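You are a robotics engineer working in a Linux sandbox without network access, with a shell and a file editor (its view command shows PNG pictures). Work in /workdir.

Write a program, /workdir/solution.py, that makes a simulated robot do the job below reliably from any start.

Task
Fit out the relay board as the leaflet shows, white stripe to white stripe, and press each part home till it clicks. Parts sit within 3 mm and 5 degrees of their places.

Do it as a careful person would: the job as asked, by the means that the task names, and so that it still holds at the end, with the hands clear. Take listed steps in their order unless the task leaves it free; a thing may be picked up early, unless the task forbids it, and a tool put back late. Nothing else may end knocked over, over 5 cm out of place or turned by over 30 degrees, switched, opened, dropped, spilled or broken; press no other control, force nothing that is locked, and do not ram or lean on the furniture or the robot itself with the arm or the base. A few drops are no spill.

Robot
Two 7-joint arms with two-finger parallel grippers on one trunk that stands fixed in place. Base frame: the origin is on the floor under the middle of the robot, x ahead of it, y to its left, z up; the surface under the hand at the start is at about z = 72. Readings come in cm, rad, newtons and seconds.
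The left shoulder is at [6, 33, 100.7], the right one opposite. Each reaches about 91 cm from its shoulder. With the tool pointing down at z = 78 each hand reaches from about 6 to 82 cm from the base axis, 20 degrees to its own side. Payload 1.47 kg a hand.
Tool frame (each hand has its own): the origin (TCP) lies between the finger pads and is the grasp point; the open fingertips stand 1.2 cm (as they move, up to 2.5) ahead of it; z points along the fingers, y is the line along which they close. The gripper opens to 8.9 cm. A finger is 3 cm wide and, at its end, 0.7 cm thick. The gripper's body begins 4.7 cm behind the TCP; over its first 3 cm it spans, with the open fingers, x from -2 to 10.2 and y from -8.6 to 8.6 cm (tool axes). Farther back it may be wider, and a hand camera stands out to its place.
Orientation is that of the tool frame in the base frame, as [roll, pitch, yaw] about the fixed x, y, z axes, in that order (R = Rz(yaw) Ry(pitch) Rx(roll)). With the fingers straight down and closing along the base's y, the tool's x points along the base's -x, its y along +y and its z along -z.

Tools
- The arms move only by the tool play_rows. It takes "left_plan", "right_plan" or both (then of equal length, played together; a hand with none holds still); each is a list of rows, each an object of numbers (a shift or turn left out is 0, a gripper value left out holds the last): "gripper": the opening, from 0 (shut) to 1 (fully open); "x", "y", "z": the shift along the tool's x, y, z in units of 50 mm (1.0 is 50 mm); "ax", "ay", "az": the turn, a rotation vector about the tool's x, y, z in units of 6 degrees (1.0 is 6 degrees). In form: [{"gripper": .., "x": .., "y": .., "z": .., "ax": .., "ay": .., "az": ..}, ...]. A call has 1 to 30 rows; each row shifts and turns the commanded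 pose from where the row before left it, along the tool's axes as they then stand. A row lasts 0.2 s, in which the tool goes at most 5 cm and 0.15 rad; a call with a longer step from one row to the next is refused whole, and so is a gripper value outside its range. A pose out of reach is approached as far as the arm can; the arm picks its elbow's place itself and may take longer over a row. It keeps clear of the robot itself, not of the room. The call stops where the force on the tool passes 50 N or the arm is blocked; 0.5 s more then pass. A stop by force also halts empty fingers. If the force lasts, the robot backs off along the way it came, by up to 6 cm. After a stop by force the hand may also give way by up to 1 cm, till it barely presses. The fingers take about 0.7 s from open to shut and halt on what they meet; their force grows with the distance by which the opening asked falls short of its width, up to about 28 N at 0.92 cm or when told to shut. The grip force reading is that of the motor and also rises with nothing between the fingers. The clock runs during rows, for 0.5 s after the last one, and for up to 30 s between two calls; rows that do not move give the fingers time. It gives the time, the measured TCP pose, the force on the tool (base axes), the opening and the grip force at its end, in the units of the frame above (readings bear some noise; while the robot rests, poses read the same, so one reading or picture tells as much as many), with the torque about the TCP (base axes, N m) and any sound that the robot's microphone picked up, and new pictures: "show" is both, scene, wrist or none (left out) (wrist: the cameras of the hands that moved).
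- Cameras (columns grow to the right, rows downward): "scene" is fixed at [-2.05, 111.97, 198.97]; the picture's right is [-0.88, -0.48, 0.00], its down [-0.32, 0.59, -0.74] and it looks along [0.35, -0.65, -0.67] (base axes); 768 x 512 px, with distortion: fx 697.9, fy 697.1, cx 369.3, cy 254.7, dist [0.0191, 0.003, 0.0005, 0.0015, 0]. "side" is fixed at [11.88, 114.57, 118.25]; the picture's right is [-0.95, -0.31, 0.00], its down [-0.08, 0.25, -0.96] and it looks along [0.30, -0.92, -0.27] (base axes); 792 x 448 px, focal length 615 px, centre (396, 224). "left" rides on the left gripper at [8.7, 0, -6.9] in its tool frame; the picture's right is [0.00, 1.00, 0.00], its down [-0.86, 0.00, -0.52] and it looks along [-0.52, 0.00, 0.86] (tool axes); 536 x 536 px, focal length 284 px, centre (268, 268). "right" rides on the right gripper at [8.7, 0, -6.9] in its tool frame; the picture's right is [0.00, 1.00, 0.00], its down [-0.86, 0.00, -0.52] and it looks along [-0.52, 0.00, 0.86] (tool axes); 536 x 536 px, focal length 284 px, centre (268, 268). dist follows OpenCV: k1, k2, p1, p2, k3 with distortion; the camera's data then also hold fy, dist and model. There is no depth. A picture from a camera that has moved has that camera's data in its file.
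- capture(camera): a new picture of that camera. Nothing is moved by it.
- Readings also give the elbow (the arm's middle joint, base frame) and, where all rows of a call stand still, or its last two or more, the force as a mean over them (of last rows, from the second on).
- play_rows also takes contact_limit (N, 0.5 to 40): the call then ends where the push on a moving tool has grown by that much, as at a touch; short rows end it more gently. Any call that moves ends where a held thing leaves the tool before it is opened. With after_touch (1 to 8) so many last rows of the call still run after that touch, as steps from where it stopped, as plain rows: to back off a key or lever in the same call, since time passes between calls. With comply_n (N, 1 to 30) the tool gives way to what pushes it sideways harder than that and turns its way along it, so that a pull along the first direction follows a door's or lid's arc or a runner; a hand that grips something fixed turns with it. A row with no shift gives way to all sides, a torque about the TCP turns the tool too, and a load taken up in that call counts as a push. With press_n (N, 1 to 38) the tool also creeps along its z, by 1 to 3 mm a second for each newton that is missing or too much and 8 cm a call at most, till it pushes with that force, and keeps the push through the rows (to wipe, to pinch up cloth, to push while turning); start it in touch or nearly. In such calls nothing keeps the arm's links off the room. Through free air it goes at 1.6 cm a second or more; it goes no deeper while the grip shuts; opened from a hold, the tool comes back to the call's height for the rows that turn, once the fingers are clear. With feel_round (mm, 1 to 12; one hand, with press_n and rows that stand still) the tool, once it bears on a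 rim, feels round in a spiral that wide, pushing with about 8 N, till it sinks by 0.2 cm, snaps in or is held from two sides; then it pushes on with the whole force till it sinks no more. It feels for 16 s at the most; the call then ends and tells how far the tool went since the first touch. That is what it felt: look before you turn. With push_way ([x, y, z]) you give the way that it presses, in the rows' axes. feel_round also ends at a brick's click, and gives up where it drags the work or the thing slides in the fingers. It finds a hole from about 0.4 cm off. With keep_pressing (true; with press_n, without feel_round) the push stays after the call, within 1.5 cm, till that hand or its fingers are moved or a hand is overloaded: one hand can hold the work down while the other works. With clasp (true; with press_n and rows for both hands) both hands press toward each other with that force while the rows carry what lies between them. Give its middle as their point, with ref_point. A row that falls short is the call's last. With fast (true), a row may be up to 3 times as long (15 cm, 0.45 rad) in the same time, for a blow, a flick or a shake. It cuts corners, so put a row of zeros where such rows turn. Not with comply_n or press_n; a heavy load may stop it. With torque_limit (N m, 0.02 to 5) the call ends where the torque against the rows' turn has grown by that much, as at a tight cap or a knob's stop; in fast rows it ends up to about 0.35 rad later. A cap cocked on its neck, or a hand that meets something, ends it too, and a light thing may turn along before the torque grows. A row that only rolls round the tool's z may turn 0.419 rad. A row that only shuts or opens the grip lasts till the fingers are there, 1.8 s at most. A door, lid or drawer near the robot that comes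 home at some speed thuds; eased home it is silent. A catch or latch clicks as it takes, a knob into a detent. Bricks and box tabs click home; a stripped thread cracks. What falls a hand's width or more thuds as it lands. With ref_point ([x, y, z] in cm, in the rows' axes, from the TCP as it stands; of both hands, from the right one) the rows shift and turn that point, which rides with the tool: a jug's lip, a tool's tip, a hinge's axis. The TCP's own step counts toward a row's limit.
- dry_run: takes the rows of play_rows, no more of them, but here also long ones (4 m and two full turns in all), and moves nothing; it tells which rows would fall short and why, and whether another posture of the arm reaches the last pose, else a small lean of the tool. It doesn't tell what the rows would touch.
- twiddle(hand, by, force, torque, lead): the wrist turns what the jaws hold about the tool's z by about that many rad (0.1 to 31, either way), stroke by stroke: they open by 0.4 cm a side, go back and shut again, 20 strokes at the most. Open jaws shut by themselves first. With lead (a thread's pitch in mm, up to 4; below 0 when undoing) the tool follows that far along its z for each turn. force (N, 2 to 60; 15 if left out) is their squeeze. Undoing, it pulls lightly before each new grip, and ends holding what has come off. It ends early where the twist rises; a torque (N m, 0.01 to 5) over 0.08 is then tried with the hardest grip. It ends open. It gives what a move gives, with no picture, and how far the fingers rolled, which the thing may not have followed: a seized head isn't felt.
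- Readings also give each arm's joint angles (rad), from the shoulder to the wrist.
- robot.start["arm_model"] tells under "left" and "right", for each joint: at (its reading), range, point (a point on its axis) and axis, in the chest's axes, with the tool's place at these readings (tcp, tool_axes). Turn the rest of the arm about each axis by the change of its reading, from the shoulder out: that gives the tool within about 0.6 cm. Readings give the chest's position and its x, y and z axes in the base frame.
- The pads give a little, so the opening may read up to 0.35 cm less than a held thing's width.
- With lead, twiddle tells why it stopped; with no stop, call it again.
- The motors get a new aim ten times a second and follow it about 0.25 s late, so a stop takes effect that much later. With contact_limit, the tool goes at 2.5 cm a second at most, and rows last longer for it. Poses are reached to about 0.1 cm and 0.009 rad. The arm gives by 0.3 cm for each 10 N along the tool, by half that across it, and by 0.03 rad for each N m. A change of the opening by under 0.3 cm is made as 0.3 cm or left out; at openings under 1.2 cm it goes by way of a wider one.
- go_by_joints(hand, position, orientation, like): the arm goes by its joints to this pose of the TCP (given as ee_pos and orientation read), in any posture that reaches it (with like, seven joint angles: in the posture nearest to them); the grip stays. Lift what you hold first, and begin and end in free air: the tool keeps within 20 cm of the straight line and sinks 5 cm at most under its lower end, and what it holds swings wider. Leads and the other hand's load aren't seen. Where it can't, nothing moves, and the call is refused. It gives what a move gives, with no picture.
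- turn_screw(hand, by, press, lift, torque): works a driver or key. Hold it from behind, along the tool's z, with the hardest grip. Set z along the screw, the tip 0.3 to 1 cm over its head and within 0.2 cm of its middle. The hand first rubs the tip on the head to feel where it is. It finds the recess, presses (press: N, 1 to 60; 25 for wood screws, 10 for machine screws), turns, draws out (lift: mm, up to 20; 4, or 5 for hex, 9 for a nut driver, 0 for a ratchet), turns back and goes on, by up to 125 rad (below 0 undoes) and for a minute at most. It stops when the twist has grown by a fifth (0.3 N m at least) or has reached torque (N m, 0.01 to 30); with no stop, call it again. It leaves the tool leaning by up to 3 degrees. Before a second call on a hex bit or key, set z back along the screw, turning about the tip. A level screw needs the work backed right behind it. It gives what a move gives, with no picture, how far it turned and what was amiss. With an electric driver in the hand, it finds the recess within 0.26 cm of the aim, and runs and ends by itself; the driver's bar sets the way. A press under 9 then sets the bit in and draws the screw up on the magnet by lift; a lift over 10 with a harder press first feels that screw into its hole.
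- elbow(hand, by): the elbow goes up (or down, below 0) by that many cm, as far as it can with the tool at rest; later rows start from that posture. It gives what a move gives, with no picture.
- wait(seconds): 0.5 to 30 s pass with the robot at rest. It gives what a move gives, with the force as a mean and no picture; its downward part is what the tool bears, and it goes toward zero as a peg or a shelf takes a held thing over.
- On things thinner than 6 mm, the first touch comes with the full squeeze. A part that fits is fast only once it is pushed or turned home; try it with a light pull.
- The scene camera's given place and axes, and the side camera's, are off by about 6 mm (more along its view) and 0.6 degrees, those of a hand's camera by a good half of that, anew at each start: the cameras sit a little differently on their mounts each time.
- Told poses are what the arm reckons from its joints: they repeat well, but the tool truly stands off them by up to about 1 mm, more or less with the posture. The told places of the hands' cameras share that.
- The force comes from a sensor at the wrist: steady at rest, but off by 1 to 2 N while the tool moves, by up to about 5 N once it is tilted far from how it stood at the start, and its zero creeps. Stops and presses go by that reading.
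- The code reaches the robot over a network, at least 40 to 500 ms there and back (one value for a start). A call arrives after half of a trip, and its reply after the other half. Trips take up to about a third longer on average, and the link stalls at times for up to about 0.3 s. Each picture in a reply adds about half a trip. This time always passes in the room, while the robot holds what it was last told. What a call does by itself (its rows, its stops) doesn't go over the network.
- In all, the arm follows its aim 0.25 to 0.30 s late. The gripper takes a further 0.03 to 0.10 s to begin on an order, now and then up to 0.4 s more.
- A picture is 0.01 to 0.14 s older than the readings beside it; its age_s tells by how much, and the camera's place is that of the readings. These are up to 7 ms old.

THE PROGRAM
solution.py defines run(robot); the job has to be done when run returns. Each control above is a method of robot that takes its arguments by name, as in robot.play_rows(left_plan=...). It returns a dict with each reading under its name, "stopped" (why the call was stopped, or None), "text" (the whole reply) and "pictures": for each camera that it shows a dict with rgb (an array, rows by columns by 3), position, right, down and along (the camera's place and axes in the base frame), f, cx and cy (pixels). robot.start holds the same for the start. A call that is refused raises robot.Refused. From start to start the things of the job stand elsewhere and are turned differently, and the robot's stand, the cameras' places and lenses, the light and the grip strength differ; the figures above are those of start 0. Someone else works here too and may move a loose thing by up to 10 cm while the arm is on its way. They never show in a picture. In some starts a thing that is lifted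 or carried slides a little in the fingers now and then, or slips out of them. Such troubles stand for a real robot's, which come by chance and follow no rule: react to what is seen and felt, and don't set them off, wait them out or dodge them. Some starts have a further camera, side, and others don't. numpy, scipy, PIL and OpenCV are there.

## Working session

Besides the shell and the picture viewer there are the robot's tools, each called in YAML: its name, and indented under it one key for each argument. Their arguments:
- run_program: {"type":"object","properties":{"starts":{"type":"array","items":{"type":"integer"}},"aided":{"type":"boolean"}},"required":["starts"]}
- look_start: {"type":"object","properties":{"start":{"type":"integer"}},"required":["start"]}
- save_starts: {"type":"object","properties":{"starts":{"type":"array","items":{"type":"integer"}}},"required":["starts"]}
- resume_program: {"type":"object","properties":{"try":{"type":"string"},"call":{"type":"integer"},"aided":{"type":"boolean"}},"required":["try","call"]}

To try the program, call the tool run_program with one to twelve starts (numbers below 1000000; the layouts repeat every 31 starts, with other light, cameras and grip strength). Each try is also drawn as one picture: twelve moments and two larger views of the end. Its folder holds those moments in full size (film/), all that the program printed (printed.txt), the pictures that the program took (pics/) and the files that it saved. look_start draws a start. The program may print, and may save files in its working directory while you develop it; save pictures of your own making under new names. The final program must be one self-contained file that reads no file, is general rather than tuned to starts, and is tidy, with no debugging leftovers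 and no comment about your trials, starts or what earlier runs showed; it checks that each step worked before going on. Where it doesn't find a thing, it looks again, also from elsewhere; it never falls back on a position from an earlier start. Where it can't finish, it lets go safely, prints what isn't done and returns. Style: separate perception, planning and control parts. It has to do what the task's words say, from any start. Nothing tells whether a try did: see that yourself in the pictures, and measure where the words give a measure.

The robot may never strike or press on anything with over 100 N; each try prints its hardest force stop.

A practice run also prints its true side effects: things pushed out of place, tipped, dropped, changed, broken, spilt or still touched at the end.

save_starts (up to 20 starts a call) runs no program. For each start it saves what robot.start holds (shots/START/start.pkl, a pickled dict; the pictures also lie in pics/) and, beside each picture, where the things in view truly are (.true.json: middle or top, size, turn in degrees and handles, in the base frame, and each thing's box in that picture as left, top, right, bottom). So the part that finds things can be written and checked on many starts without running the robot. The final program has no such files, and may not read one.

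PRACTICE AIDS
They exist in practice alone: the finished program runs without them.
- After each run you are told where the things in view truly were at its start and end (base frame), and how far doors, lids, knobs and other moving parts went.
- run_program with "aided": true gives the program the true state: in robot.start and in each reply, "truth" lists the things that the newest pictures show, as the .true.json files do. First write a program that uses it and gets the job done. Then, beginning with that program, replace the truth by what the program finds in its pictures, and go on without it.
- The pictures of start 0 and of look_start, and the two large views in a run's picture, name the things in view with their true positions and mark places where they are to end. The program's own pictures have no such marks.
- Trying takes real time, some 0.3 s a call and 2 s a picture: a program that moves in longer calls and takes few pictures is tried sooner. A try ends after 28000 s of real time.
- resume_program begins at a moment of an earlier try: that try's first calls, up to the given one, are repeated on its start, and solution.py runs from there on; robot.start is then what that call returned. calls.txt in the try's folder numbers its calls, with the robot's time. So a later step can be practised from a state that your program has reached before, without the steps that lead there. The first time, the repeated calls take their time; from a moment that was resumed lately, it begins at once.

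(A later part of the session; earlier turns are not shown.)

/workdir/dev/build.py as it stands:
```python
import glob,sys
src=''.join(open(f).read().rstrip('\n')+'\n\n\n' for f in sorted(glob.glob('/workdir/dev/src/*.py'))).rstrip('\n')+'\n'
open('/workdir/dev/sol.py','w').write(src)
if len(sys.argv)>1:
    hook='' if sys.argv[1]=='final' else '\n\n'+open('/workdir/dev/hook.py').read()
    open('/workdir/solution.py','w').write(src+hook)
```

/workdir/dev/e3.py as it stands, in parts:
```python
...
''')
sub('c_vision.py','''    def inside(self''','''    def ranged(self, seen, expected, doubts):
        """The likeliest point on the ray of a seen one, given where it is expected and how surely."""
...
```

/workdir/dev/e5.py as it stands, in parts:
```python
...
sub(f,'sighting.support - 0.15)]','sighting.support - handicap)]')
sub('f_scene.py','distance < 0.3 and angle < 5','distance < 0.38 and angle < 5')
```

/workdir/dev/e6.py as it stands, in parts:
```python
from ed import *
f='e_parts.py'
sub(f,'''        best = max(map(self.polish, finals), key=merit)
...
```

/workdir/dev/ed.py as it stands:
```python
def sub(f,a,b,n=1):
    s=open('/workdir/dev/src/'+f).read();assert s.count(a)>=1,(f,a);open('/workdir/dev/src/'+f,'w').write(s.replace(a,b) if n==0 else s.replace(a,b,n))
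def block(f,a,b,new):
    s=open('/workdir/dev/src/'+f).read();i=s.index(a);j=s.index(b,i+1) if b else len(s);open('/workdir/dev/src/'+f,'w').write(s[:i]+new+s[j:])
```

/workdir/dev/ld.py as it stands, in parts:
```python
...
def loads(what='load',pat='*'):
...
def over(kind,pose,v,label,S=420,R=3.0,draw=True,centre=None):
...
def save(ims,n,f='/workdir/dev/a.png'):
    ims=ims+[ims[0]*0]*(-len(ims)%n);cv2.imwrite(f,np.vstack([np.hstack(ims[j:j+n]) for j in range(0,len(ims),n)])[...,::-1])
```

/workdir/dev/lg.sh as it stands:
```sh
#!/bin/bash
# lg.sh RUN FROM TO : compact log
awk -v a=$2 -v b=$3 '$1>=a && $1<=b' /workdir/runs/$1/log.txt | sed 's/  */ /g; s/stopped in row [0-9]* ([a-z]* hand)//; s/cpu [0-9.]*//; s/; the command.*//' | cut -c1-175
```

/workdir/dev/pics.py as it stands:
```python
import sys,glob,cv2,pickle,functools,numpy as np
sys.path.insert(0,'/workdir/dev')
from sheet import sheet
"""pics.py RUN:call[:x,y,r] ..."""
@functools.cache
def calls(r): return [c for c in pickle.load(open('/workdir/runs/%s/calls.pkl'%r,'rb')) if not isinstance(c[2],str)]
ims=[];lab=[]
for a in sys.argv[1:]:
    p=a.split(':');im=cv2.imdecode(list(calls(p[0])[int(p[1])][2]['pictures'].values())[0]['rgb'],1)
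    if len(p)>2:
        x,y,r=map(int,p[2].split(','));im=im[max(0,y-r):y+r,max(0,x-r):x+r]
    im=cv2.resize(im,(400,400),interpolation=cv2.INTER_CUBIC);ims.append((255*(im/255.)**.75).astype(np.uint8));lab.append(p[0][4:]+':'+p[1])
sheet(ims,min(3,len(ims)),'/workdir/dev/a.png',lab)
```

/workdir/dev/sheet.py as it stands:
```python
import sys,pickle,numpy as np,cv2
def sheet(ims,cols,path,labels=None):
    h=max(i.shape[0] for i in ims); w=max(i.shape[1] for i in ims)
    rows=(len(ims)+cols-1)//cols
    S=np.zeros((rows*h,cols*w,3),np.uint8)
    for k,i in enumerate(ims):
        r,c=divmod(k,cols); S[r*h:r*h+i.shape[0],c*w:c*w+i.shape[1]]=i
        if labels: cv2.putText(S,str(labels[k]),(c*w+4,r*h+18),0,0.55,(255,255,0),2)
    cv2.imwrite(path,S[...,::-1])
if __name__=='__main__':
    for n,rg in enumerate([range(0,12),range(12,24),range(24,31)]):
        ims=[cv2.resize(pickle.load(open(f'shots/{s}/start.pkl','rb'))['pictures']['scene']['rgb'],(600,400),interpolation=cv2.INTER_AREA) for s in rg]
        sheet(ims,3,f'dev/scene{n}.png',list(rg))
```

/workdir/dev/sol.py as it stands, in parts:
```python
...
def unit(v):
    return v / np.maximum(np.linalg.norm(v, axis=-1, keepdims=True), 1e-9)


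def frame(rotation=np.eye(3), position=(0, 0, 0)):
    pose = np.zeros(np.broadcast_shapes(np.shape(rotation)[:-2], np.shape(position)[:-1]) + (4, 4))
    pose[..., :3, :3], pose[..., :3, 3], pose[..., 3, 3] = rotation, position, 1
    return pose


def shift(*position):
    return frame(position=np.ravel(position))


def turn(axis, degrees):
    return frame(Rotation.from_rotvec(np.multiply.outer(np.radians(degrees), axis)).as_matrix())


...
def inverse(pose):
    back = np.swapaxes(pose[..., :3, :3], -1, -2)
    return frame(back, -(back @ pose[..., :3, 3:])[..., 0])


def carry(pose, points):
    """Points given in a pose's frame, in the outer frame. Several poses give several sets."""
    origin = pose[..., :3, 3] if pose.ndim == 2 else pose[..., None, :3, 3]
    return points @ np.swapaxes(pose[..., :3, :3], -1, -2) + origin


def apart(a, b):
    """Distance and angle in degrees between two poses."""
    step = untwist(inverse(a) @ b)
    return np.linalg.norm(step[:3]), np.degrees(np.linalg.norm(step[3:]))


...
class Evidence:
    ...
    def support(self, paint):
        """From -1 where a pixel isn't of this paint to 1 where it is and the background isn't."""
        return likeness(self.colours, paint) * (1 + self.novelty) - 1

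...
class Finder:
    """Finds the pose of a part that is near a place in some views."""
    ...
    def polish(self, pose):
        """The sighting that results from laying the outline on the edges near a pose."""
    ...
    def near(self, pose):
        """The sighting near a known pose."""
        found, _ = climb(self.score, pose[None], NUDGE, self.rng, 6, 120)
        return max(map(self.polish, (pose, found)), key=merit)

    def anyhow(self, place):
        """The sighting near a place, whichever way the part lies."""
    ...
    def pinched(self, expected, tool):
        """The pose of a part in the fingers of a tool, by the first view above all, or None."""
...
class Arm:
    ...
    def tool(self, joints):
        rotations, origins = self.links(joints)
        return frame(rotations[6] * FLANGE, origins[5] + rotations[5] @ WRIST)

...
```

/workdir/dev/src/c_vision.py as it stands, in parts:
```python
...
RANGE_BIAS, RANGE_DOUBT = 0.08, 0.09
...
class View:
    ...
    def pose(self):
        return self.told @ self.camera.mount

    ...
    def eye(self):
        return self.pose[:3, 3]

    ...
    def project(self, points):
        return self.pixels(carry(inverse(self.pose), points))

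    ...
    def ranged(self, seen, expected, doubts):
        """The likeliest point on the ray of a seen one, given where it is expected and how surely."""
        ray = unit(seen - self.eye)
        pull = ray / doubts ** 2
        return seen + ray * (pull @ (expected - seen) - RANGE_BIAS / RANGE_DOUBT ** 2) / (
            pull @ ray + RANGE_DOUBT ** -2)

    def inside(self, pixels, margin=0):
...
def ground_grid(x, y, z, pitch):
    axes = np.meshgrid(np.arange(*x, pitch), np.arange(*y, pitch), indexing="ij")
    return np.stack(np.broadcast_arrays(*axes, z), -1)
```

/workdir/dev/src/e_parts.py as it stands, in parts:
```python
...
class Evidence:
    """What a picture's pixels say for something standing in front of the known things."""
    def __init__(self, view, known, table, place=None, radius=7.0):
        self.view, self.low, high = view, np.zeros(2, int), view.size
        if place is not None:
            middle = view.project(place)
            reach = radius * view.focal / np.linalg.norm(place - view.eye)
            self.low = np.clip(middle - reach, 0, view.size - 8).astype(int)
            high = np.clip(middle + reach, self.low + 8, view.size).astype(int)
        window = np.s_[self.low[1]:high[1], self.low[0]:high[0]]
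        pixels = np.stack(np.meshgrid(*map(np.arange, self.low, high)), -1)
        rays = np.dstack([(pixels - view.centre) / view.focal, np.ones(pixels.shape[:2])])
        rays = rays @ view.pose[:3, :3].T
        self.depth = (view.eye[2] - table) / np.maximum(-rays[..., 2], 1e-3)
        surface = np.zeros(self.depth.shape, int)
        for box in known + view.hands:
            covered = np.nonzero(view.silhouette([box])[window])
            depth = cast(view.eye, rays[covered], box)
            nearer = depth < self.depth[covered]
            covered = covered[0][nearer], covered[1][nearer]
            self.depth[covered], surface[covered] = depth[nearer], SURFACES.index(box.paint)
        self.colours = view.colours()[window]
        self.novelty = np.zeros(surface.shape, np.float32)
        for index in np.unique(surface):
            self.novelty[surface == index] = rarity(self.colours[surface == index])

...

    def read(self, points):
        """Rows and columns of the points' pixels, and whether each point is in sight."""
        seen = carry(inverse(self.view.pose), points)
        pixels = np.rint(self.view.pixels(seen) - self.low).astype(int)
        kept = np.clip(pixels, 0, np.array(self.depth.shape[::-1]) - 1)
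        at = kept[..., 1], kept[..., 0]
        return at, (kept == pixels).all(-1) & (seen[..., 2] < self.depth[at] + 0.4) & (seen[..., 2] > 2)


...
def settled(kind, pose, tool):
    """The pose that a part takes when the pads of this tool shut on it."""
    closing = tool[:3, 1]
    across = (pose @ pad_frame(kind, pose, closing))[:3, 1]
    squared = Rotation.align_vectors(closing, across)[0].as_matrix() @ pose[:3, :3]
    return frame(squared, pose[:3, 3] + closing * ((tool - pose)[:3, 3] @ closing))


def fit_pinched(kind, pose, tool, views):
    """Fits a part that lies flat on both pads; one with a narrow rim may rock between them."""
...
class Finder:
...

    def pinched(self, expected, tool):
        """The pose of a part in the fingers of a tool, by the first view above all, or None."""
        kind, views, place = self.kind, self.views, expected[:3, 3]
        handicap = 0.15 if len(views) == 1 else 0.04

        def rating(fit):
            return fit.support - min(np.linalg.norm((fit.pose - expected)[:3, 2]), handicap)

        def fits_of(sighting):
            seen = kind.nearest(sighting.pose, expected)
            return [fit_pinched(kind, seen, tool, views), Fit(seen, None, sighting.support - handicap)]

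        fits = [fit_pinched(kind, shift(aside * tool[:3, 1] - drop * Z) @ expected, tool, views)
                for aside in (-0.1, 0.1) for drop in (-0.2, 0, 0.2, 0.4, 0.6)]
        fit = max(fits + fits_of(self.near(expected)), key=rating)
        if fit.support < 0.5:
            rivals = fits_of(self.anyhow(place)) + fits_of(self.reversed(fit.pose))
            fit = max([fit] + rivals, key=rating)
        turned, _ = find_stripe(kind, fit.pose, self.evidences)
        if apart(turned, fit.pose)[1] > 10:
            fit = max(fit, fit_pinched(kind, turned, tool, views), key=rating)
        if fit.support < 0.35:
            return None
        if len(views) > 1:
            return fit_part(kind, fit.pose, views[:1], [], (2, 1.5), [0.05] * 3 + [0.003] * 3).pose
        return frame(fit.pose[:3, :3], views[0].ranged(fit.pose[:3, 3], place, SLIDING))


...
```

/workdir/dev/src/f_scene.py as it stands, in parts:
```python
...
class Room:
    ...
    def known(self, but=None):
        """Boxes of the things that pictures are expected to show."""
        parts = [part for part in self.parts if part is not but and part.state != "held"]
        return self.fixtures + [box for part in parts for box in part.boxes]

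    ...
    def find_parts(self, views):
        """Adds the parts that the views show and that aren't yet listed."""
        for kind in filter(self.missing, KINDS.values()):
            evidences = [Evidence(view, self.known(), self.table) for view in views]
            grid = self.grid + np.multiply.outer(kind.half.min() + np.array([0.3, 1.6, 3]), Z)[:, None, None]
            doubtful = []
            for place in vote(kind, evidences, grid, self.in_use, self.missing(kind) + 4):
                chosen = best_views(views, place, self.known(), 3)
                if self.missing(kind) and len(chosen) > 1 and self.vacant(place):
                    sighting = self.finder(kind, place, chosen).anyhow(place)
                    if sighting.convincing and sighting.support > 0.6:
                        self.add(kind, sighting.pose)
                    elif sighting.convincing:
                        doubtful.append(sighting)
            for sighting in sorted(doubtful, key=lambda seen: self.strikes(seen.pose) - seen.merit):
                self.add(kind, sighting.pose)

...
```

```bash
cd /workdir/dev; ./lg.sh 022_start43 176 192; echo; ./lg.sh 022_start31 276 292; echo;  ./lg.sh 022_start44 226 246
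```

```text
176 437.3 . play l [42.7 20.91 81.73] F [ 1. 0. -0.] w 2.79 
176 437.3 < pick Pick(left pass slant 0 spare 1.20) 
176 437.3 > pass_on left 
176 437.3 > present left 
177 440.1 . go_b l [45.07 2.1 81.8 ] F [1. 1. 1.] w 2.79 dq 0.04 
178 441.7 . play r [ 35.99 -32.99 98.02] F [-0. 0. -0.] w 8.84 
179 444.5 . go_b r [45.01 -6.09 88.17] F [-0. -0. -0.] w 8.84 dq 0.06 
179 444.5 < present Pass(roll 90 lean 0) 
181 444.5 near blue relay 2v [45.6 0.13 81.1 ] sup 0.36 merit 0.28 False err [0.6 1.08 0.17] dyaw 180 tilt 39.4 (true 47)
181 444.5 anyhow blue relay 2v [45.11 -0.65 81.93] sup 0.32 merit 0.70 False err [ 0.13 -0.01 1.98] dyaw -151 tilt 175.1 (true 47)
181 444.5 load moved [-0.02 0.34 -0.2 ] [-0.39 -0.03 -0.01] err [0.05 0.9 0.72] dyaw 180 tilt 45.4 (true 47)
182 448.6 . play r [45.02 -6.13 88.19] F [-0. 0. -0.] w 4.03 
183 452.1 . play r [45.07 -2.08 83.55] F [-0. 0. -0.] w 4.03 {'contact_limit': 6} 
184 453.4 . play r [45.07 -2.12 83.56] F [-0. -0. -0.] w 2.79 
185 454.9 . play l [45.04 2.11 81.79] F [1. 1. 1.] w 3.93 
186 456.3 . play l [44.93 6.32 86.05] F [1. 1. 1.] w 3.93 
186 456.3 < pass_on right 
186 456.3 > insert right COIL 3
187 459.4 . go_b l [35.98 32.99 98.04] F [ 1. 0. -0.] w 3.93 dq 0.03 
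188 464.1 . go_b r [ 69.45 -10.05 84.76] F [-0. 0. -0.] w 2.79 dq 0.03 
188 464.1 > line_up right COIL 3
189 466.8 . play r [ 69.41 -10.1 80.61] F [-0. -0. -0.] w 2.79 {'contact_limit': 6} 
190 466.8 near blue relay 1v [68.75 -9.97 76.91] sup 0.40 merit 0.69 False err [-0.64 -1.16 -1.03] dyaw -89 tilt 10.1 (true 1)
190 466.8 anyhow blue relay 1v [68.84 -9.82 76.6 ] sup 0.45 merit 0.73 False err [-0.55 -1.47 -0.81] dyaw 179 tilt 89.0 (true 1)
190 466.8 < SETBACK line_up the blue relay can't be made out in the hand
190 466.8 < SETBACK insert the blue relay can't be made out in the hand
191 469.6 . play r [ 69.46 -10.07 84.88] F [-0. -0. -1.] w 2.79 
191 469.6 > set_down right
192 474.7 . go_b r [43.98 -0.08 83.2 ] F [-0. -0. -0.] w 2.79 dq 0.05 

276 711.1 . go_b r [ 74.16 -30.82 80.84] F [ 0. -1. 0.] w 4.24 dq 0.02 
278 715.4 . play r [ 74.27 -30.79 74.76] F [ 0. -1. 0.] w 4.24 {'contact_limit': 6} 
279 717.4 . play r [ 74.27 -30.8 74.79] F [ 0. -1. 0.] w 3.0 
280 719.0 . play r [ 74.27 -30.84 76.31] F [ 0. -1. -1.] w 3.0 {'contact_limit': 12} 
281 720.5 . play r [ 74.31 -30.84 81.82] F [ 0. -1. -0.] w 2.96 
281 720.5 < pick Pick(right pass slant 1 spare 1.20) 
281 720.5 > pass_on right 
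281 720.5 > present right 
282 724.1 . go_b r [45.02 -2.04 81.95] F [ 0. -2. -1.] w 2.96 dq 0.03 
283 725.9 . play l [36.02 32.98 98.04] F [-1. 0. 0.] w 8.88 
284 730.6 . go_b l [45. 6.24 88.27] F [-1. 0. 0.] w 8.88 dq 0.03 
284 730.6 < present Pass(roll 0 lean 0) 
286 730.6 near capacitor 2v [45.01 -0.08 81.72] sup 0.42 merit 0.44 False err [ 0.02 -0.3 0.06] dyaw -174 tilt 49.5 (true 52)
286 730.6 anyhow capacitor 2v [44.91 0.79 83.28] sup 0.27 merit 0.36 False err [-0.04 0.92 1.44] dyaw -72 tilt 9.4 (true 52)
286 730.6 load moved [-0.01 0.4 -0.11] [ 77.16 159.49 -8.37] err [-0.01 0.86 0.67] dyaw 7 tilt 129.1 (true 52)
286 730.6 > present right 
286 730.6 < SETBACK present there is no way to pass the capacitor on
286 730.6 < SETBACK pass_on there is no way to pass the capacitor on
286 730.6 > set_down right
287 738.8 . go_b l [36. 32.97 98.04] F [-0. 0. 0.] w 8.88 dq 0.03 
288 742.4 . go_b r [40.59 -1.73 84.85] F [-0. -1. -1.] w 2.96 dq 0.07 
289 745.3 . go_b r [42.42 0.05 81.17] F [ 0. -1. -0.] w 2.96 dq 0.01 
290 749.3 . play r [42.39 -0.05 75.16] F [ 0. -1. 1.] w 2.96 {'contact_limit': 4} : the force on the tool changed by as much as was asked; the 
291 750.7 . play r [42.38 -0.05 75.16] F [ 0. -1. 0.] w 4.04 
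292 752.2 . play r [42.37 0.04 81.13] F [ 1. -1. 0.] w 4.04 
292 752.2 < set_down 
292 752.2 > pick capacitor@[43.98 -0.04 73.49] 
292 752.2 > inspect capacitor@[43.98 -0.04 73.49] left

226 576.6 . go_b r [ 57.53 -12.04 84.52] F [0. 0. 0.] w 3.01 dq 0.02 
226 576.6 > line_up right FUSE
227 579.8 . play r [ 57.48 -12.04 80.24] F [0. 1. 0.] w 3.01 {'contact_limit': 6} 
228 579.8 near fuse 1v [ 58.16 -12. 77.26] sup 0.85 merit 2.33 True err [ 0. 0.1 -0.08] dyaw -89 tilt 5.4 (true 3)
228 579.8 load moved [ 0.07 0.05 -0.04] [-0.5 2.08 -0.03] err [-0.18 0.1 0.08] dyaw -90 tilt 2.2 (true 3)
228 579.8 < line_up 
228 579.8 seat [ 57.9 -11.91 75.72] moved [0.01 0.13 0.01] toolz 78.51
229 582.7 . play r [ 57.37 -12.03 80.07] F [1. 0. 0.] w 3.01 
230 584.8 . play r [ 57.37 -12. 79.74] F [0. 0. 0.] w 3.01 {'contact_limit': 3.5} : the force on the tool changed by as much as was asked; the 
231 588.3 . play r [ 57.41 -11.95 78.99] F [ 0. -0. 1.] w 3.01 {'press_n': 24, 'feel_round': 3.5} : it sank and bears again, or is held from two sides; the co the right tool w
232 591.5 . play r [ 57.52 -11.92 78.76] F [-1. -0. 31.] w 3.01 {'press_n': 32} 
233 593.0 . go_b r [ 57.49 -11.92 78.76] F [-1. 0. 1.] w 3.01 dq 0.01 
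234 594.6 . play r [ 57.5 -11.92 78.78] F [ 0. 0. -0.] w 4.08 
235 596.2 . play r [ 57.48 -11.9 84.73] F [1. 0. 0.] w 4.08 
235 596.2 < SETBACK insert the fuse didn't click into FUSE
235 596.2 > inspect fuse@[ 58.21 -11.83 76.01] left
236 603.1 . go_b r [ 36.01 -33.01 98. ] F [1. 1. 0.] w 4.08 dq 0.01 
237 604.9 . play l [35.93 33. 98. ] F [ 0. -1. -0.] w 8.88 
238 610.1 . go_b l [ 58.18 -11.61 85.06] F [ 1. -1. 0.] w 8.88 dq 0.03 
240 615.2 . go_b l [ 58.44 -11.84 85. ] F [ 1. -1. -0.] w 8.88 dq 0.07 
241 615.2 near fuse 2v [ 57.76 -12.07 76.16] sup 0.81 merit 1.87 True err [-0.15 -0.07 -0.09] dyaw -90 tilt 1.2 (true 0)
241 615.2 anyhow fuse 2v [ 57.76 -12.07 76.16] sup 0.81 merit 1.87 True err [-0.15 -0.07 -0.09] dyaw 90 tilt 1.2 (true 0)
241 615.2 < inspect 
241 615.2 > press_top fuse@[ 57.76 -12.07 76.16] FUSE 
242 618.7 . play l [ 58.44 -11.84 85.01] F [ 1. -1. -0.] w 0.0 
243 625.5 . go_b l [ 57.86 -12.05 85.24] F [ 1. -1. -0.] w 0.0 dq 0.05 
244 631.1 . play l [ 57.92 -12.04 79.73] F [ 1. -1. 0.] w 0.0 {'contact_limit': 4} : the force on the tool changed by as much as was asked; the 
245 634.3 . play l [ 57.99 -12.08 79.26] F [-2. 1. 21.] w 0.0 {'press_n': 22} heard: snap
246 635.7 . go_b l [ 57.94 -12.08 79.28] F [ 0. -1. 1.] w 0.0 dq 0.00 
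```

```bash
cd /workdir/dev; python pics.py 022_start43:182 022_start43:183 022_start43:190 022_start38:300 022_start44:280 022_start31:286 2>&1 | tail -3
```

```text
    p=a.split(':');im=cv2.imdecode(list(calls(p[0])[int(p[1])][2]['pictures'].values())[0]['rgb'],1)
                                   ~~~~~~~~~~~~~~~~~~~~~~~~~~~~~~~~~~~~~~~~~~~~~~~~~~~~^^^
IndexError: list index out of range
```

```bash
cd /workdir/dev; python pics.py 022_start43:180 022_start43:181 022_start43:190 022_start31:285 022_start31:286 022_start38:300 2>&1 | tail -3; cat grab.py
```

```text
"""Collects the inputs of every sight_load, inspection and looks_home of some runs into loads/RUN.pkl (plain data)."""
import sys,os,pickle,numpy as np
from replay import replay
os.makedirs('loads',exist_ok=True)
for run in sys.argv[1:]:
    out=[]
    def patch(m):
        def rec(what,room,part,pose,views,**k):
            tn=m._TN[part.kind.name];T=[t for t in m._Dev.truth if t['name']==tn]
            t=min(T,key=lambda t:np.linalg.norm(t['centre']-pose[:3,3])) if T else None
            out.append(dict(what=what,run=run,n=m._Dev.n,kind=part.kind.name,expected=pose,truth=t,table=room.table,board=room.board,
                known=[tuple(b) for b in room.known(part)],
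                views=[dict(hand=v.hand,raw=v.raw,tool=v.tool,told=v.told,focal=v.focal,centre=v.centre,size=v.size,hands=[tuple(b) for b in v.hands],mount=v.camera.mount,tint=v.camera.tint) for v in views],**k))
        f=m.Job.sight_load
        def g(self,hand,views,*a,**k):
            rec('load',self.room,hand.load.part,hand.load_pose,views,tool=hand.tool,width=hand.width)
            r=f(self,hand,views,*a,**k); out[-1]['result']=hand.load_pose; return r
        m.Job.sight_load=g
        c=m.Room.check_parts
        def h(self,views,parts,afresh=None):
            if afresh: rec('inspect',self,afresh,afresh.pose,views)
            c(self,views,parts,afresh)
            if afresh: out[-1]['result']=afresh.pose
        m.Room.check_parts=h
        if hasattr(m.Room,'looks_home'):
            l=m.Room.looks_home
            def lh(self,part,socket,views):
                if len(views)==1: rec('home',self,part,part.pose,views,socket=socket)
                return l(self,part,socket,views)
            m.Room.looks_home=lh
    replay(run,patch=patch)
    pickle.dump(out,open('loads/%s.pkl'%run,'wb'));print(run,len(out))
```

View /workdir/dev/a.png

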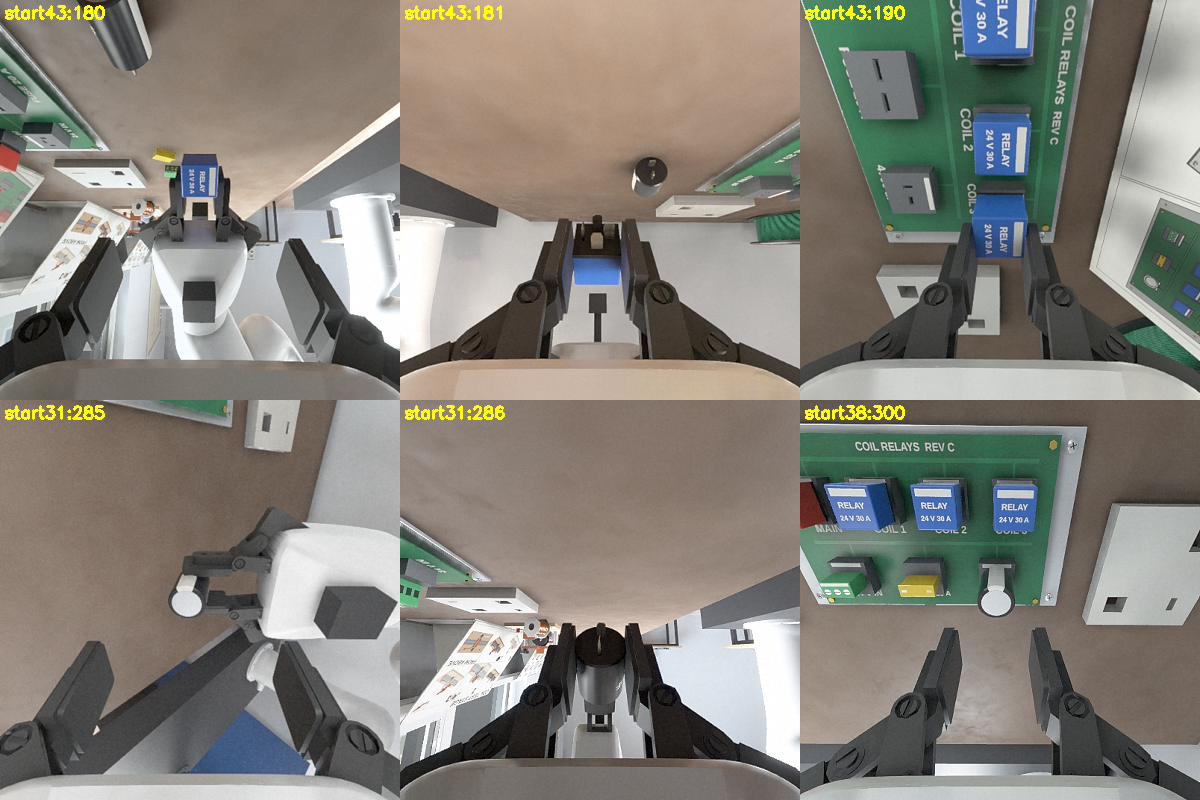

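```bash
cd /workdir/dev; (python grab.py 021_start23 021_start24 021_start25 021_start26 021_start27 021_start28 021_start29 021_start30 > g1.txt 2>&1 &  python grab.py 022_start31 022_start33 022_start38 022_start40 022_start43 022_start44 022_start46 022_start48 022_start51 > g2.txt 2>&1; wait); cat g1.txt g2.txt | grep "^02\|DIV"
```

```text
021_start23 28
021_start24 28
021_start25 34
021_start26 31
021_start27 31
021_start28 32
021_start29 29
021_start30 31
022_start31 31
022_start33 29
022_start38 31
022_start40 29
022_start43 32
022_start44 29
022_start46 37
022_start48 28
022_start51 29
```

```bash
cd /workdir/dev; cat > t18.py <<'EOF'
from ld import *
import sys
want=[(a.split(':')[0],int(a.split(':')[1])) for a in sys.argv[1:]]
rng=np.random.default_rng(0);ims=[]
for run,nn in want:
  for L in loads('load',run):
    if L['n']!=nn: continue
    k,e=L['kind'],L['expected']
    F=m.Finder(k,e[:3,3],L['views'],L['known'],L['table'],rng)
    n=F.near(e);a=F.anyhow(e[:3,3]);p=F.pinched(e,L['tool']);o=L.get('result')
    t=m.frame(e[:3,:3],L['truth']['centre']+e[:3,2]*.55);tp=F.polish(t)
    print(L['run'],L['n'],'near %.2f any %.2f truth-polished %.2f'%(n.support,a.support,tp.support),'scores e,n,a,t',F.areas(np.array([e,n.pose,a.pose,tp.pose])).T.tolist(),'shift in tool',(tp.pose-e)[:3,3]@L['tool'][:3,:3])
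    for v,E in zip(L['views'],F.evidences):
        ims.append(over(k,e,v,'exp',S=300))
        ims.append(over(k,p if p is not None else a.pose,v,'new',S=300,centre=e[:3,3]))
        ims.append(over(k,tp.pose,v,'truth',S=300,centre=e[:3,3]))
        w=m.copy.copy(v);w.raw=np.zeros_like(v.raw);s=E.support(k.paint);w.raw[E.low[1]:E.low[1]+s.shape[0],E.low[0]:E.low[0]+s.shape[1]]=np.uint8((s[...,None]+1)*127)
        ims.append(over(k,e,w,'sup',S=300,draw=False))
save(ims,4)
EOF
python t18.py 022_start43:181 022_start43:190 022_start31:286
```

```text
022_start43 181 near 0.29 any 0.35 truth-polished 0.68 scores e,n,a,t [[-2.452179133711139, -8.915154351736666], [1.6693870426361637, -1.1017957244342105], [4.9701318390071405, 4.083538068695502], [1.5132593036480673, -2.7064374000601092]] shift in tool [-0.03 -0.02  1.58]
022_start43 190 near 0.44 any 0.29 truth-polished 0.81 scores e,n,a,t [[-0.3766455506506773], [2.113529055798523], [3.2089782387883496], [3.3640986450978154]] shift in tool [ 1.14 -0.11 -0.03]
022_start31 286 near 0.42 any 0.25 truth-polished 0.65 scores e,n,a,t [[2.506086845538913, -0.6813771869791658], [2.9006193641868308, -1.6548447285495604], [4.1389666133804, 3.359325429538298], [2.881742093614795, -1.4905496796666262]] shift in tool [-0.   -0.02  0.42]
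```

View /workdir/dev/a.png

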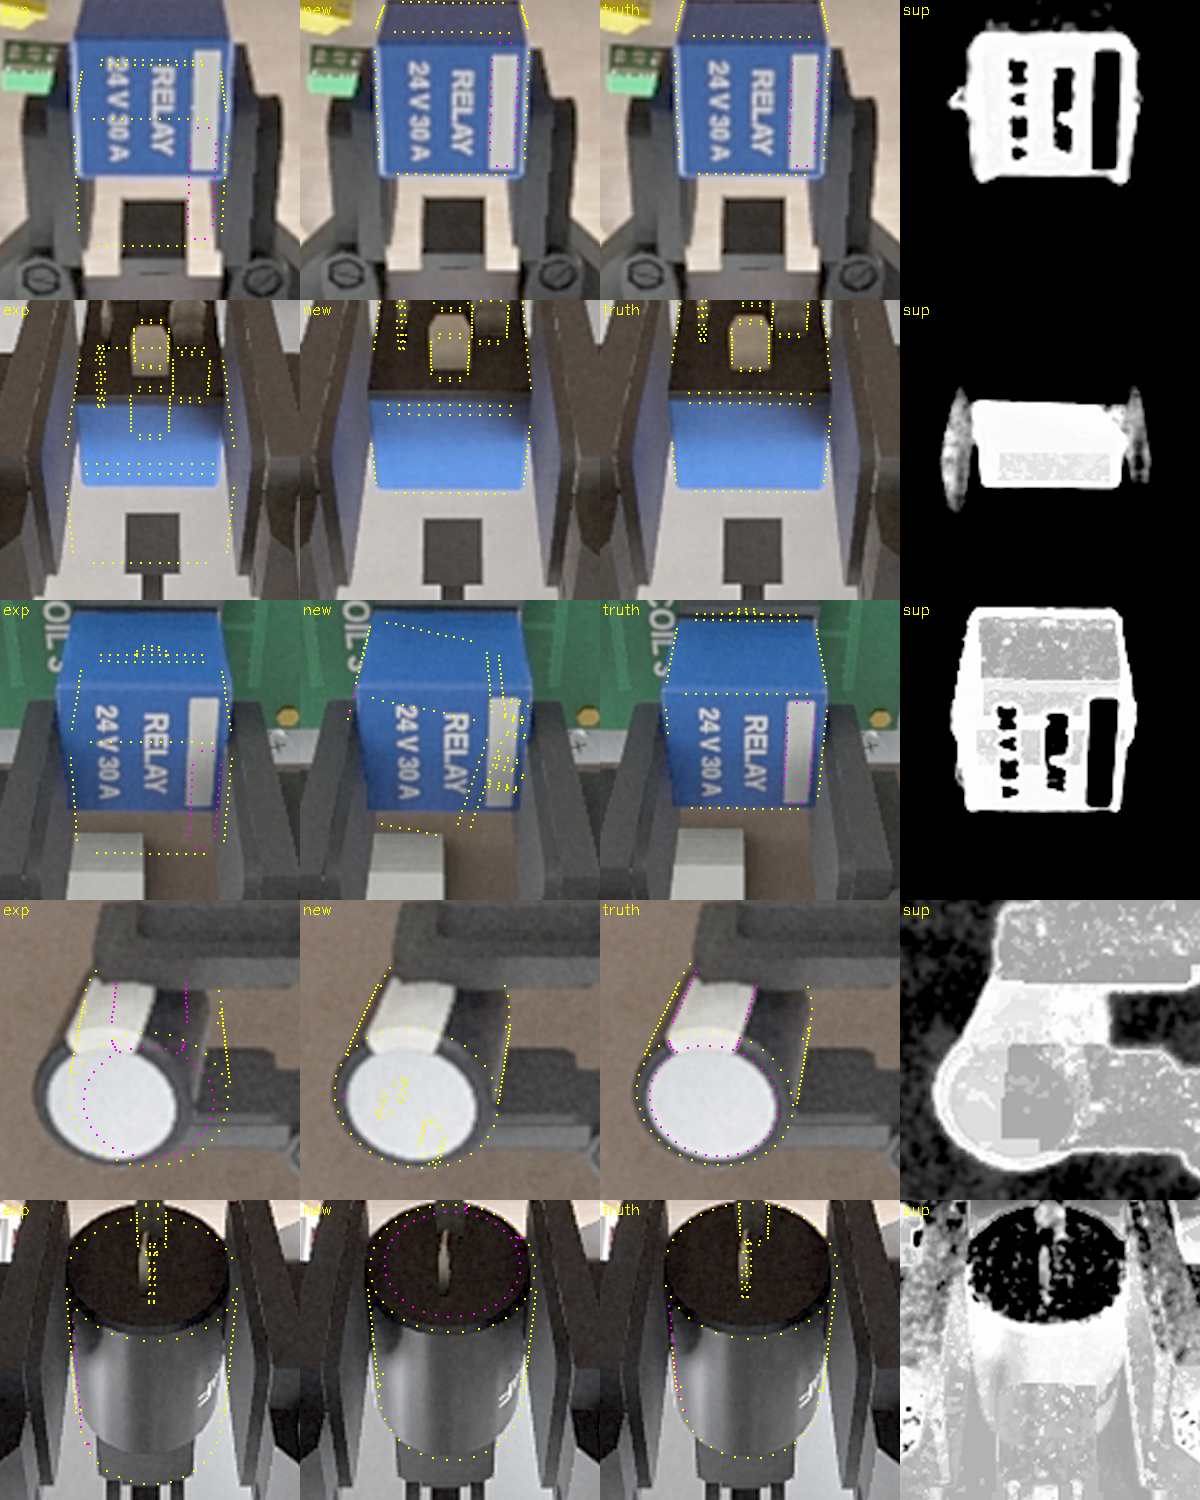

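```bash
cd /workdir/dev; cat > e7.py <<'EOF'
from ed import *
f='e_parts.py'
sub(f,'''    def read(self, points):''','''    def edges(self):
        """Each pixel's edge as a vector up to 1 long, at twice the angle of the edge's run."""
        image = cv2.GaussianBlur(self.view.raw[self.window].astype(np.float32), (0, 0), 0.8)
        down, across = np.gradient(image, axis=(0, 1)) / (3 + 0.04 * image.mean(2, keepdims=True))
        field = ((down - 1j * across) ** 2).sum(2) / (1 + (down ** 2 + across ** 2).sum(2))
        return ndimage.gaussian_filter(field, 1.0)

    def read(self, points):''')
sub(f,'window = np.s_[','self.window = window = np.s_[')
sub(f,'''    def pinched(self, expected, tool):''','''    def slides(self, pose, tool):
        """The poses whose outlines match best, of those that sliding between the pads leads to."""
        moves = ground_grid((-1.8, 1.8), (-1.2, 2.1), 0, 0.12) @ tool[:3, [0, 2, 1]].T
        turned = turn(tool[:3, 1], np.arange(-45, 46, 5)) @ frame(pose[:3, :3]) + shift(pose[:3, 3])
        turned -= np.eye(4)
        matched, counted = np.zeros((2, len(turned), *moves.shape[:2]))
        for evidence in self.evidences:
            view, edges = evidence.view, evidence.edges()
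            for i, each in enumerate(turned):
                outline = self.kind.outline(carry(inverse(each), view.eye))
                points, ahead = (carry(each, outline[:, :3] + k * outline[:, 3:6]) for k in (0, 0.01))
                run = unit(view.project(ahead) - view.project(points)) @ [1, -1j]
                at, in_sight = evidence.read(points + moves[:, :, None])
                matched[i] += (in_sight * (edges[at] * run ** 2).real).sum(-1)
                counted[i] += in_sight.sum(-1)
        match = matched / (counted + 20)
        peaks = np.argwhere(match == ndimage.maximum_filter(match, 3))
        return [shift(moves[j, k]) @ turned[i] for i, j, k in peaks[np.argsort(-match[tuple(peaks.T)])[:6]]]

    def pinched(self, expected, tool):''')
sub(f,'''        fits = [fit_pinched(kind, shift(aside * tool[:3, 1] - drop * Z) @ expected, tool, views)
                for aside in (-0.1, 0.1) for drop in (-0.2, 0, 0.2, 0.4, 0.6)]
''','''        starts = [shift(aside * tool[:3, 1] - drop * Z) @ expected
                  for aside in (-0.1, 0.1) for drop in (-0.2, 0, 0.2, 0.4)]
        fits = [fit_pinched(kind, start, tool, views) for start in starts + self.slides(expected, tool)]
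''')
sub('c_vision.py','''        return seen + ray * (pull @ (expected - seen) - RANGE_BIAS / RANGE_DOUBT ** 2) / (
            pull @ ray + RANGE_DOUBT ** -2)
''','''        seen = seen - RANGE_BIAS * ray
        slide = pull @ (expected - seen) / (pull @ ray + RANGE_DOUBT ** -2)
        return seen + ray * np.clip(slide, -2 * RANGE_DOUBT, 2 * RANGE_DOUBT)
''')
sub('f_scene.py','evidences = [Evidence(view, self.known(), self.table) for view in views]','evidences = (Evidence(view, self.known(), self.table) for view in views)')
EOF
cp -r src src_021; python e7.py; python build.py; time python t18.py 022_start43:181 022_start43:190 022_start31:286 020_start14:132 020_start14:137 | cut -c1-100
```

```text
022_start43 181 near 0.29 any 0.35 truth-polished 0.68 scores e,n,a,t [[-2.452179133711139, -8.91515
022_start43 190 near 0.44 any 0.29 truth-polished 0.81 scores e,n,a,t [[-0.3766455506506773], [2.113
022_start31 286 near 0.42 any 0.25 truth-polished 0.65 scores e,n,a,t [[2.506086845538913, -0.681377
020_start14 132 near 0.40 any 0.26 truth-polished 0.30 scores e,n,a,t [[-1.8975673951523948, -1.6107
020_start14 137 near 0.42 any 0.32 truth-polished 0.65 scores e,n,a,t [[3.239298289570449, -0.277033
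real	0m8.937s
user	0m8.872s
sys	0m0.231s
```

View /workdir/dev/a.png

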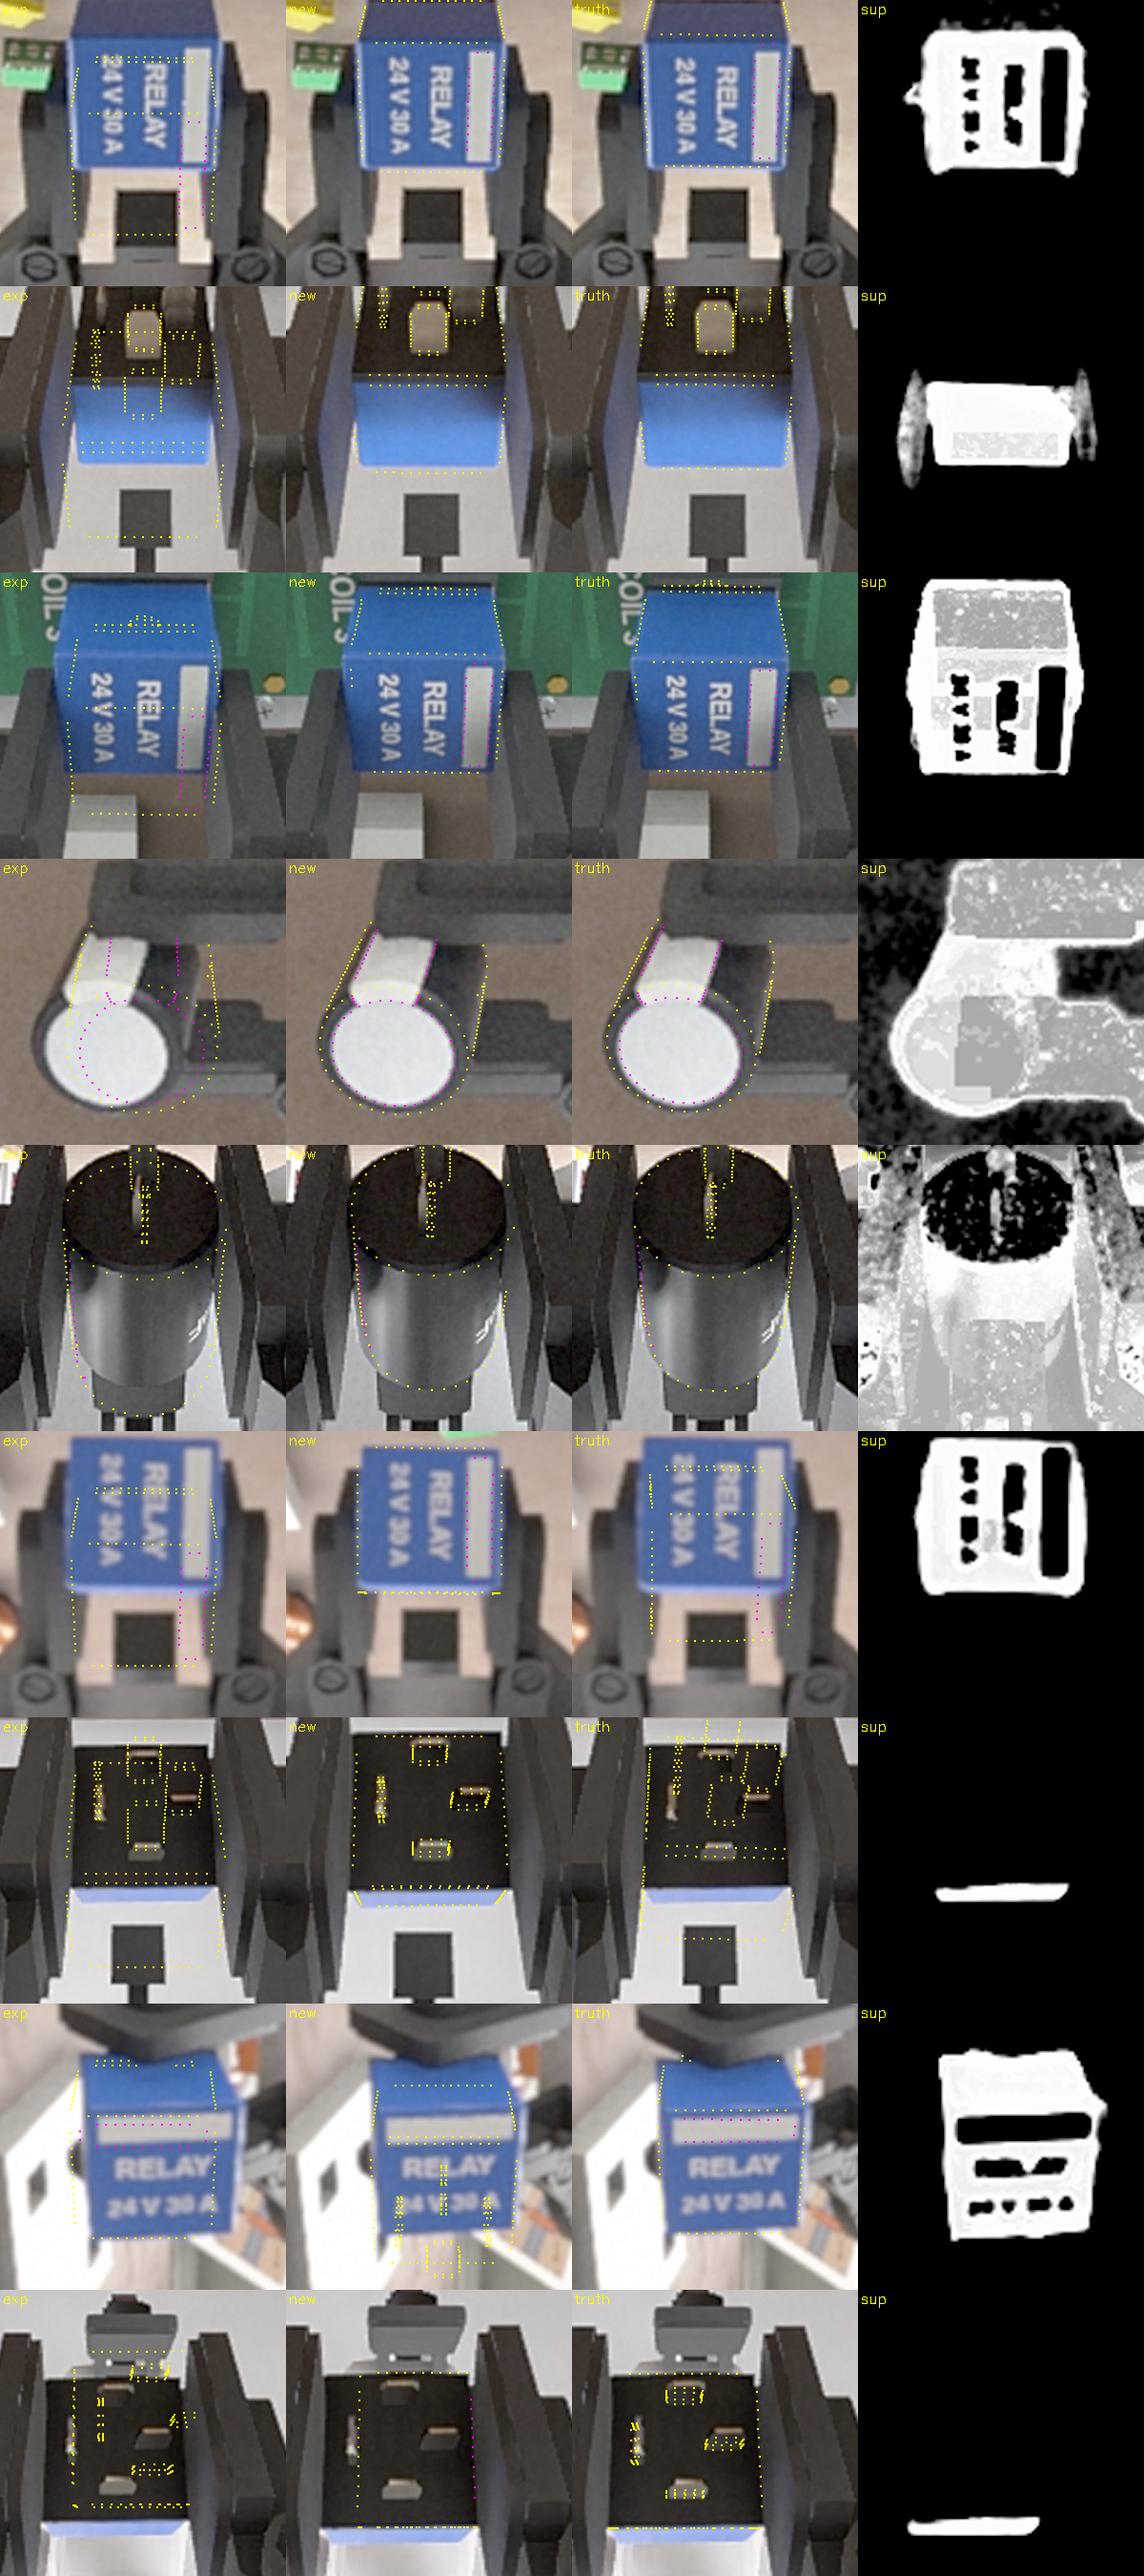

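```bash
cd /workdir/dev; cat > e8.py <<'EOF'
from ed import *
f='e_parts.py'
sub(f,'''        fits = [fit_pinched(kind, start, tool, views) for start in starts + self.slides(expected, tool)]
''','''        starts += self.slides(settled(kind, expected, tool), tool)
        fits = [fit_pinched(kind, start, tool, views) for start in starts]
''')
EOF
python e8.py; python build.py; cat > t17.py <<'EOF'
from ld import *
import sys
def err(L,pose):
    t=L['truth'];c=m.carry(pose,np.array([0,0,-.55]))-t['centre'];tool=L['tool'][:3,:3]
    return np.r_[c@tool,np.degrees(np.arccos(min(1,pose[2,2])))-t['tilt']]
E={1:[],2:[]};O={1:[],2:[]};rng=np.random.default_rng(0)
for L in loads('load',sys.argv[1]):
    if L['truth'] is None: continue
    k,e=L['kind'],L['expected']
    p=m.Finder(k,e[:3,3],L['views'],L['known'],L['table'],rng).pinched(e,L['tool'])
    if p is None: print(L['run'],L['n'],k.name,'NONE');continue
    r=err(L,p);o=L.get('result')
    if abs(r[:3]).max()>0.27 or abs(r[3])>3.5 or o is None or m.apart(o,p)[1]>5: print(L['run'],L['n'],k.name,len(L['views']),r,o is not None and err(L,o),o is not None and np.array(m.apart(o,p)))
    if abs(r[3])<30: E[len(L['views'])].append(r)
    if o is not None and abs(err(L,o)[3])<30: O[len(L['views'])].append(err(L,o))
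for n in E: print(n,len(E[n]),np.mean(E[n],0),np.std(E[n],0),'old',np.mean(O[n],0),np.std(O[n],0))
EOF
export OPENBLAS_NUM_THREADS=1; time (python t17.py '0[12][06789]*' > g1.txt & python t17.py '02[12]*' > g2.txt; wait); cat g1.txt g2.txt
```

```text
016_start2 238 fuse 1 [ 0.14  0.16  0.   -0.57] [ 0.14  0.07 -0.05  3.52] [0.1  6.48]
017_start1 328 fuse 1 [-0.72  0.06 -1.14 34.71] [ 0.03 -0.07  0.01 -0.73] [ 1.13 37.25]
017_start3 246 fuse 1 [ 0.62 -0.05 -0.45 36.98] [ 0.19 -0.1  -0.14  2.06] [ 0.84 39.02]
019_start11 51 red relay 2 [-0.31 -0.07  0.15 -0.53] [-0.31 -0.07  0.15 -0.52] [0.01 0.  ]
019_start13 162 blue relay 1 [ 0.16 -0.09 -0.03 -1.  ] [ 0.25 -0.09 -0.12  8.01] [0.08 9.02]
019_start9 239 fuse 1 [-0.18 -0.19  0.33 -0.06] [-0.04 -0.05  0.09  0.43] [0.3  2.11]
020_start14 132 blue relay 2 [-0.35 -0.    0.42 -1.6 ] [ 1.07  0.59 -0.29  6.22] [1.7  7.82]
020_start14 137 blue relay 2 [ 0.06 -0.07  0.08  5.98] [0.28 0.03 0.06 1.34] [0.22 4.64]
020_start16 268 capacitor 2 [ 0.06 -0.02 -0.01  0.91] False False
020_start18 91 blue relay 2 [-0.27  0.04  0.11 -0.66] [-0.32  0.04  0.16 -1.16] [0.06 0.5 ]
020_start18 250 fuse 1 [-0.14  0.06  0.3   0.47] [-0.14  0.06  0.3   0.47] [0. 0.]
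020_start18 273 capacitor 2 [-0.02  0.04  0.    0.06] False False
1 110 [0.02 0.01 0.02 0.44] [0.08 0.09 0.08 0.83] old [ 0.04  0.01 -0.01  0.69] [0.08 0.08 0.09 1.21]
2 121 [-0.04 -0.    0.03  0.14] [0.09 0.05 0.07 0.89] old [-0.03 -0.01  0.03  0.14] [0.14 0.08 0.07 0.97]
021_start23 226 fuse 1 [-1.21 -0.08 -0.79 39.58] [ 0.02 -0.1  -0.04 -0.42] [ 1.07 40.74]
021_start25 305 fuse 1 [-0.01  0.01 -0.07  2.93] [-0.13  0.04  0.05  0.09] [0.14 5.53]
021_start25 333 capacitor 2 [-0.16  0.04  0.09  1.13] [-0.03  0.16 -0.11 -5.47] [ 0.31 31.43]
021_start27 264 fuse 1 [ 0.3   0.   -0.12  0.85] [ 0.07  0.12  0.03 -0.06] [0.29 2.64]
022_start31 261 fuse 1 [-0.66  0.04 -1.21 34.47] [ 0.06 -0.04  0.   -0.87] [ 1.17 37.23]
022_start31 286 capacitor 2 [-0.1   0.05  0.06 -0.68] [-1.09  0.01  0.13 77.12] [  0.12 179.89]
022_start33 225 fuse 1 [-1.13 -0.05 -0.67 34.27] [-0.05  0.1   0.04  0.11] [ 0.97 36.16]
022_start38 167 blue relay 2 [-0.3   0.03  0.16 -0.15] [-0.25  0.03  0.14 -0.46] [0.05 0.32]
022_start43 190 blue relay 1 [-0.42 -0.04  0.42  3.11] False False
1 117 [0.02 0.   0.01 0.43] [0.1  0.07 0.09 0.97] old [0.02 0.01 0.   0.33] [0.09 0.07 0.07 0.84]
2 124 [-0.04 -0.    0.03  0.29] [0.09 0.05 0.08 0.8 ] old [-0.03 -0.    0.01  0.27] [0.09 0.06 0.13 0.91]
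real	2m41.040s
user	5m0.107s
sys	0m11.912s
```

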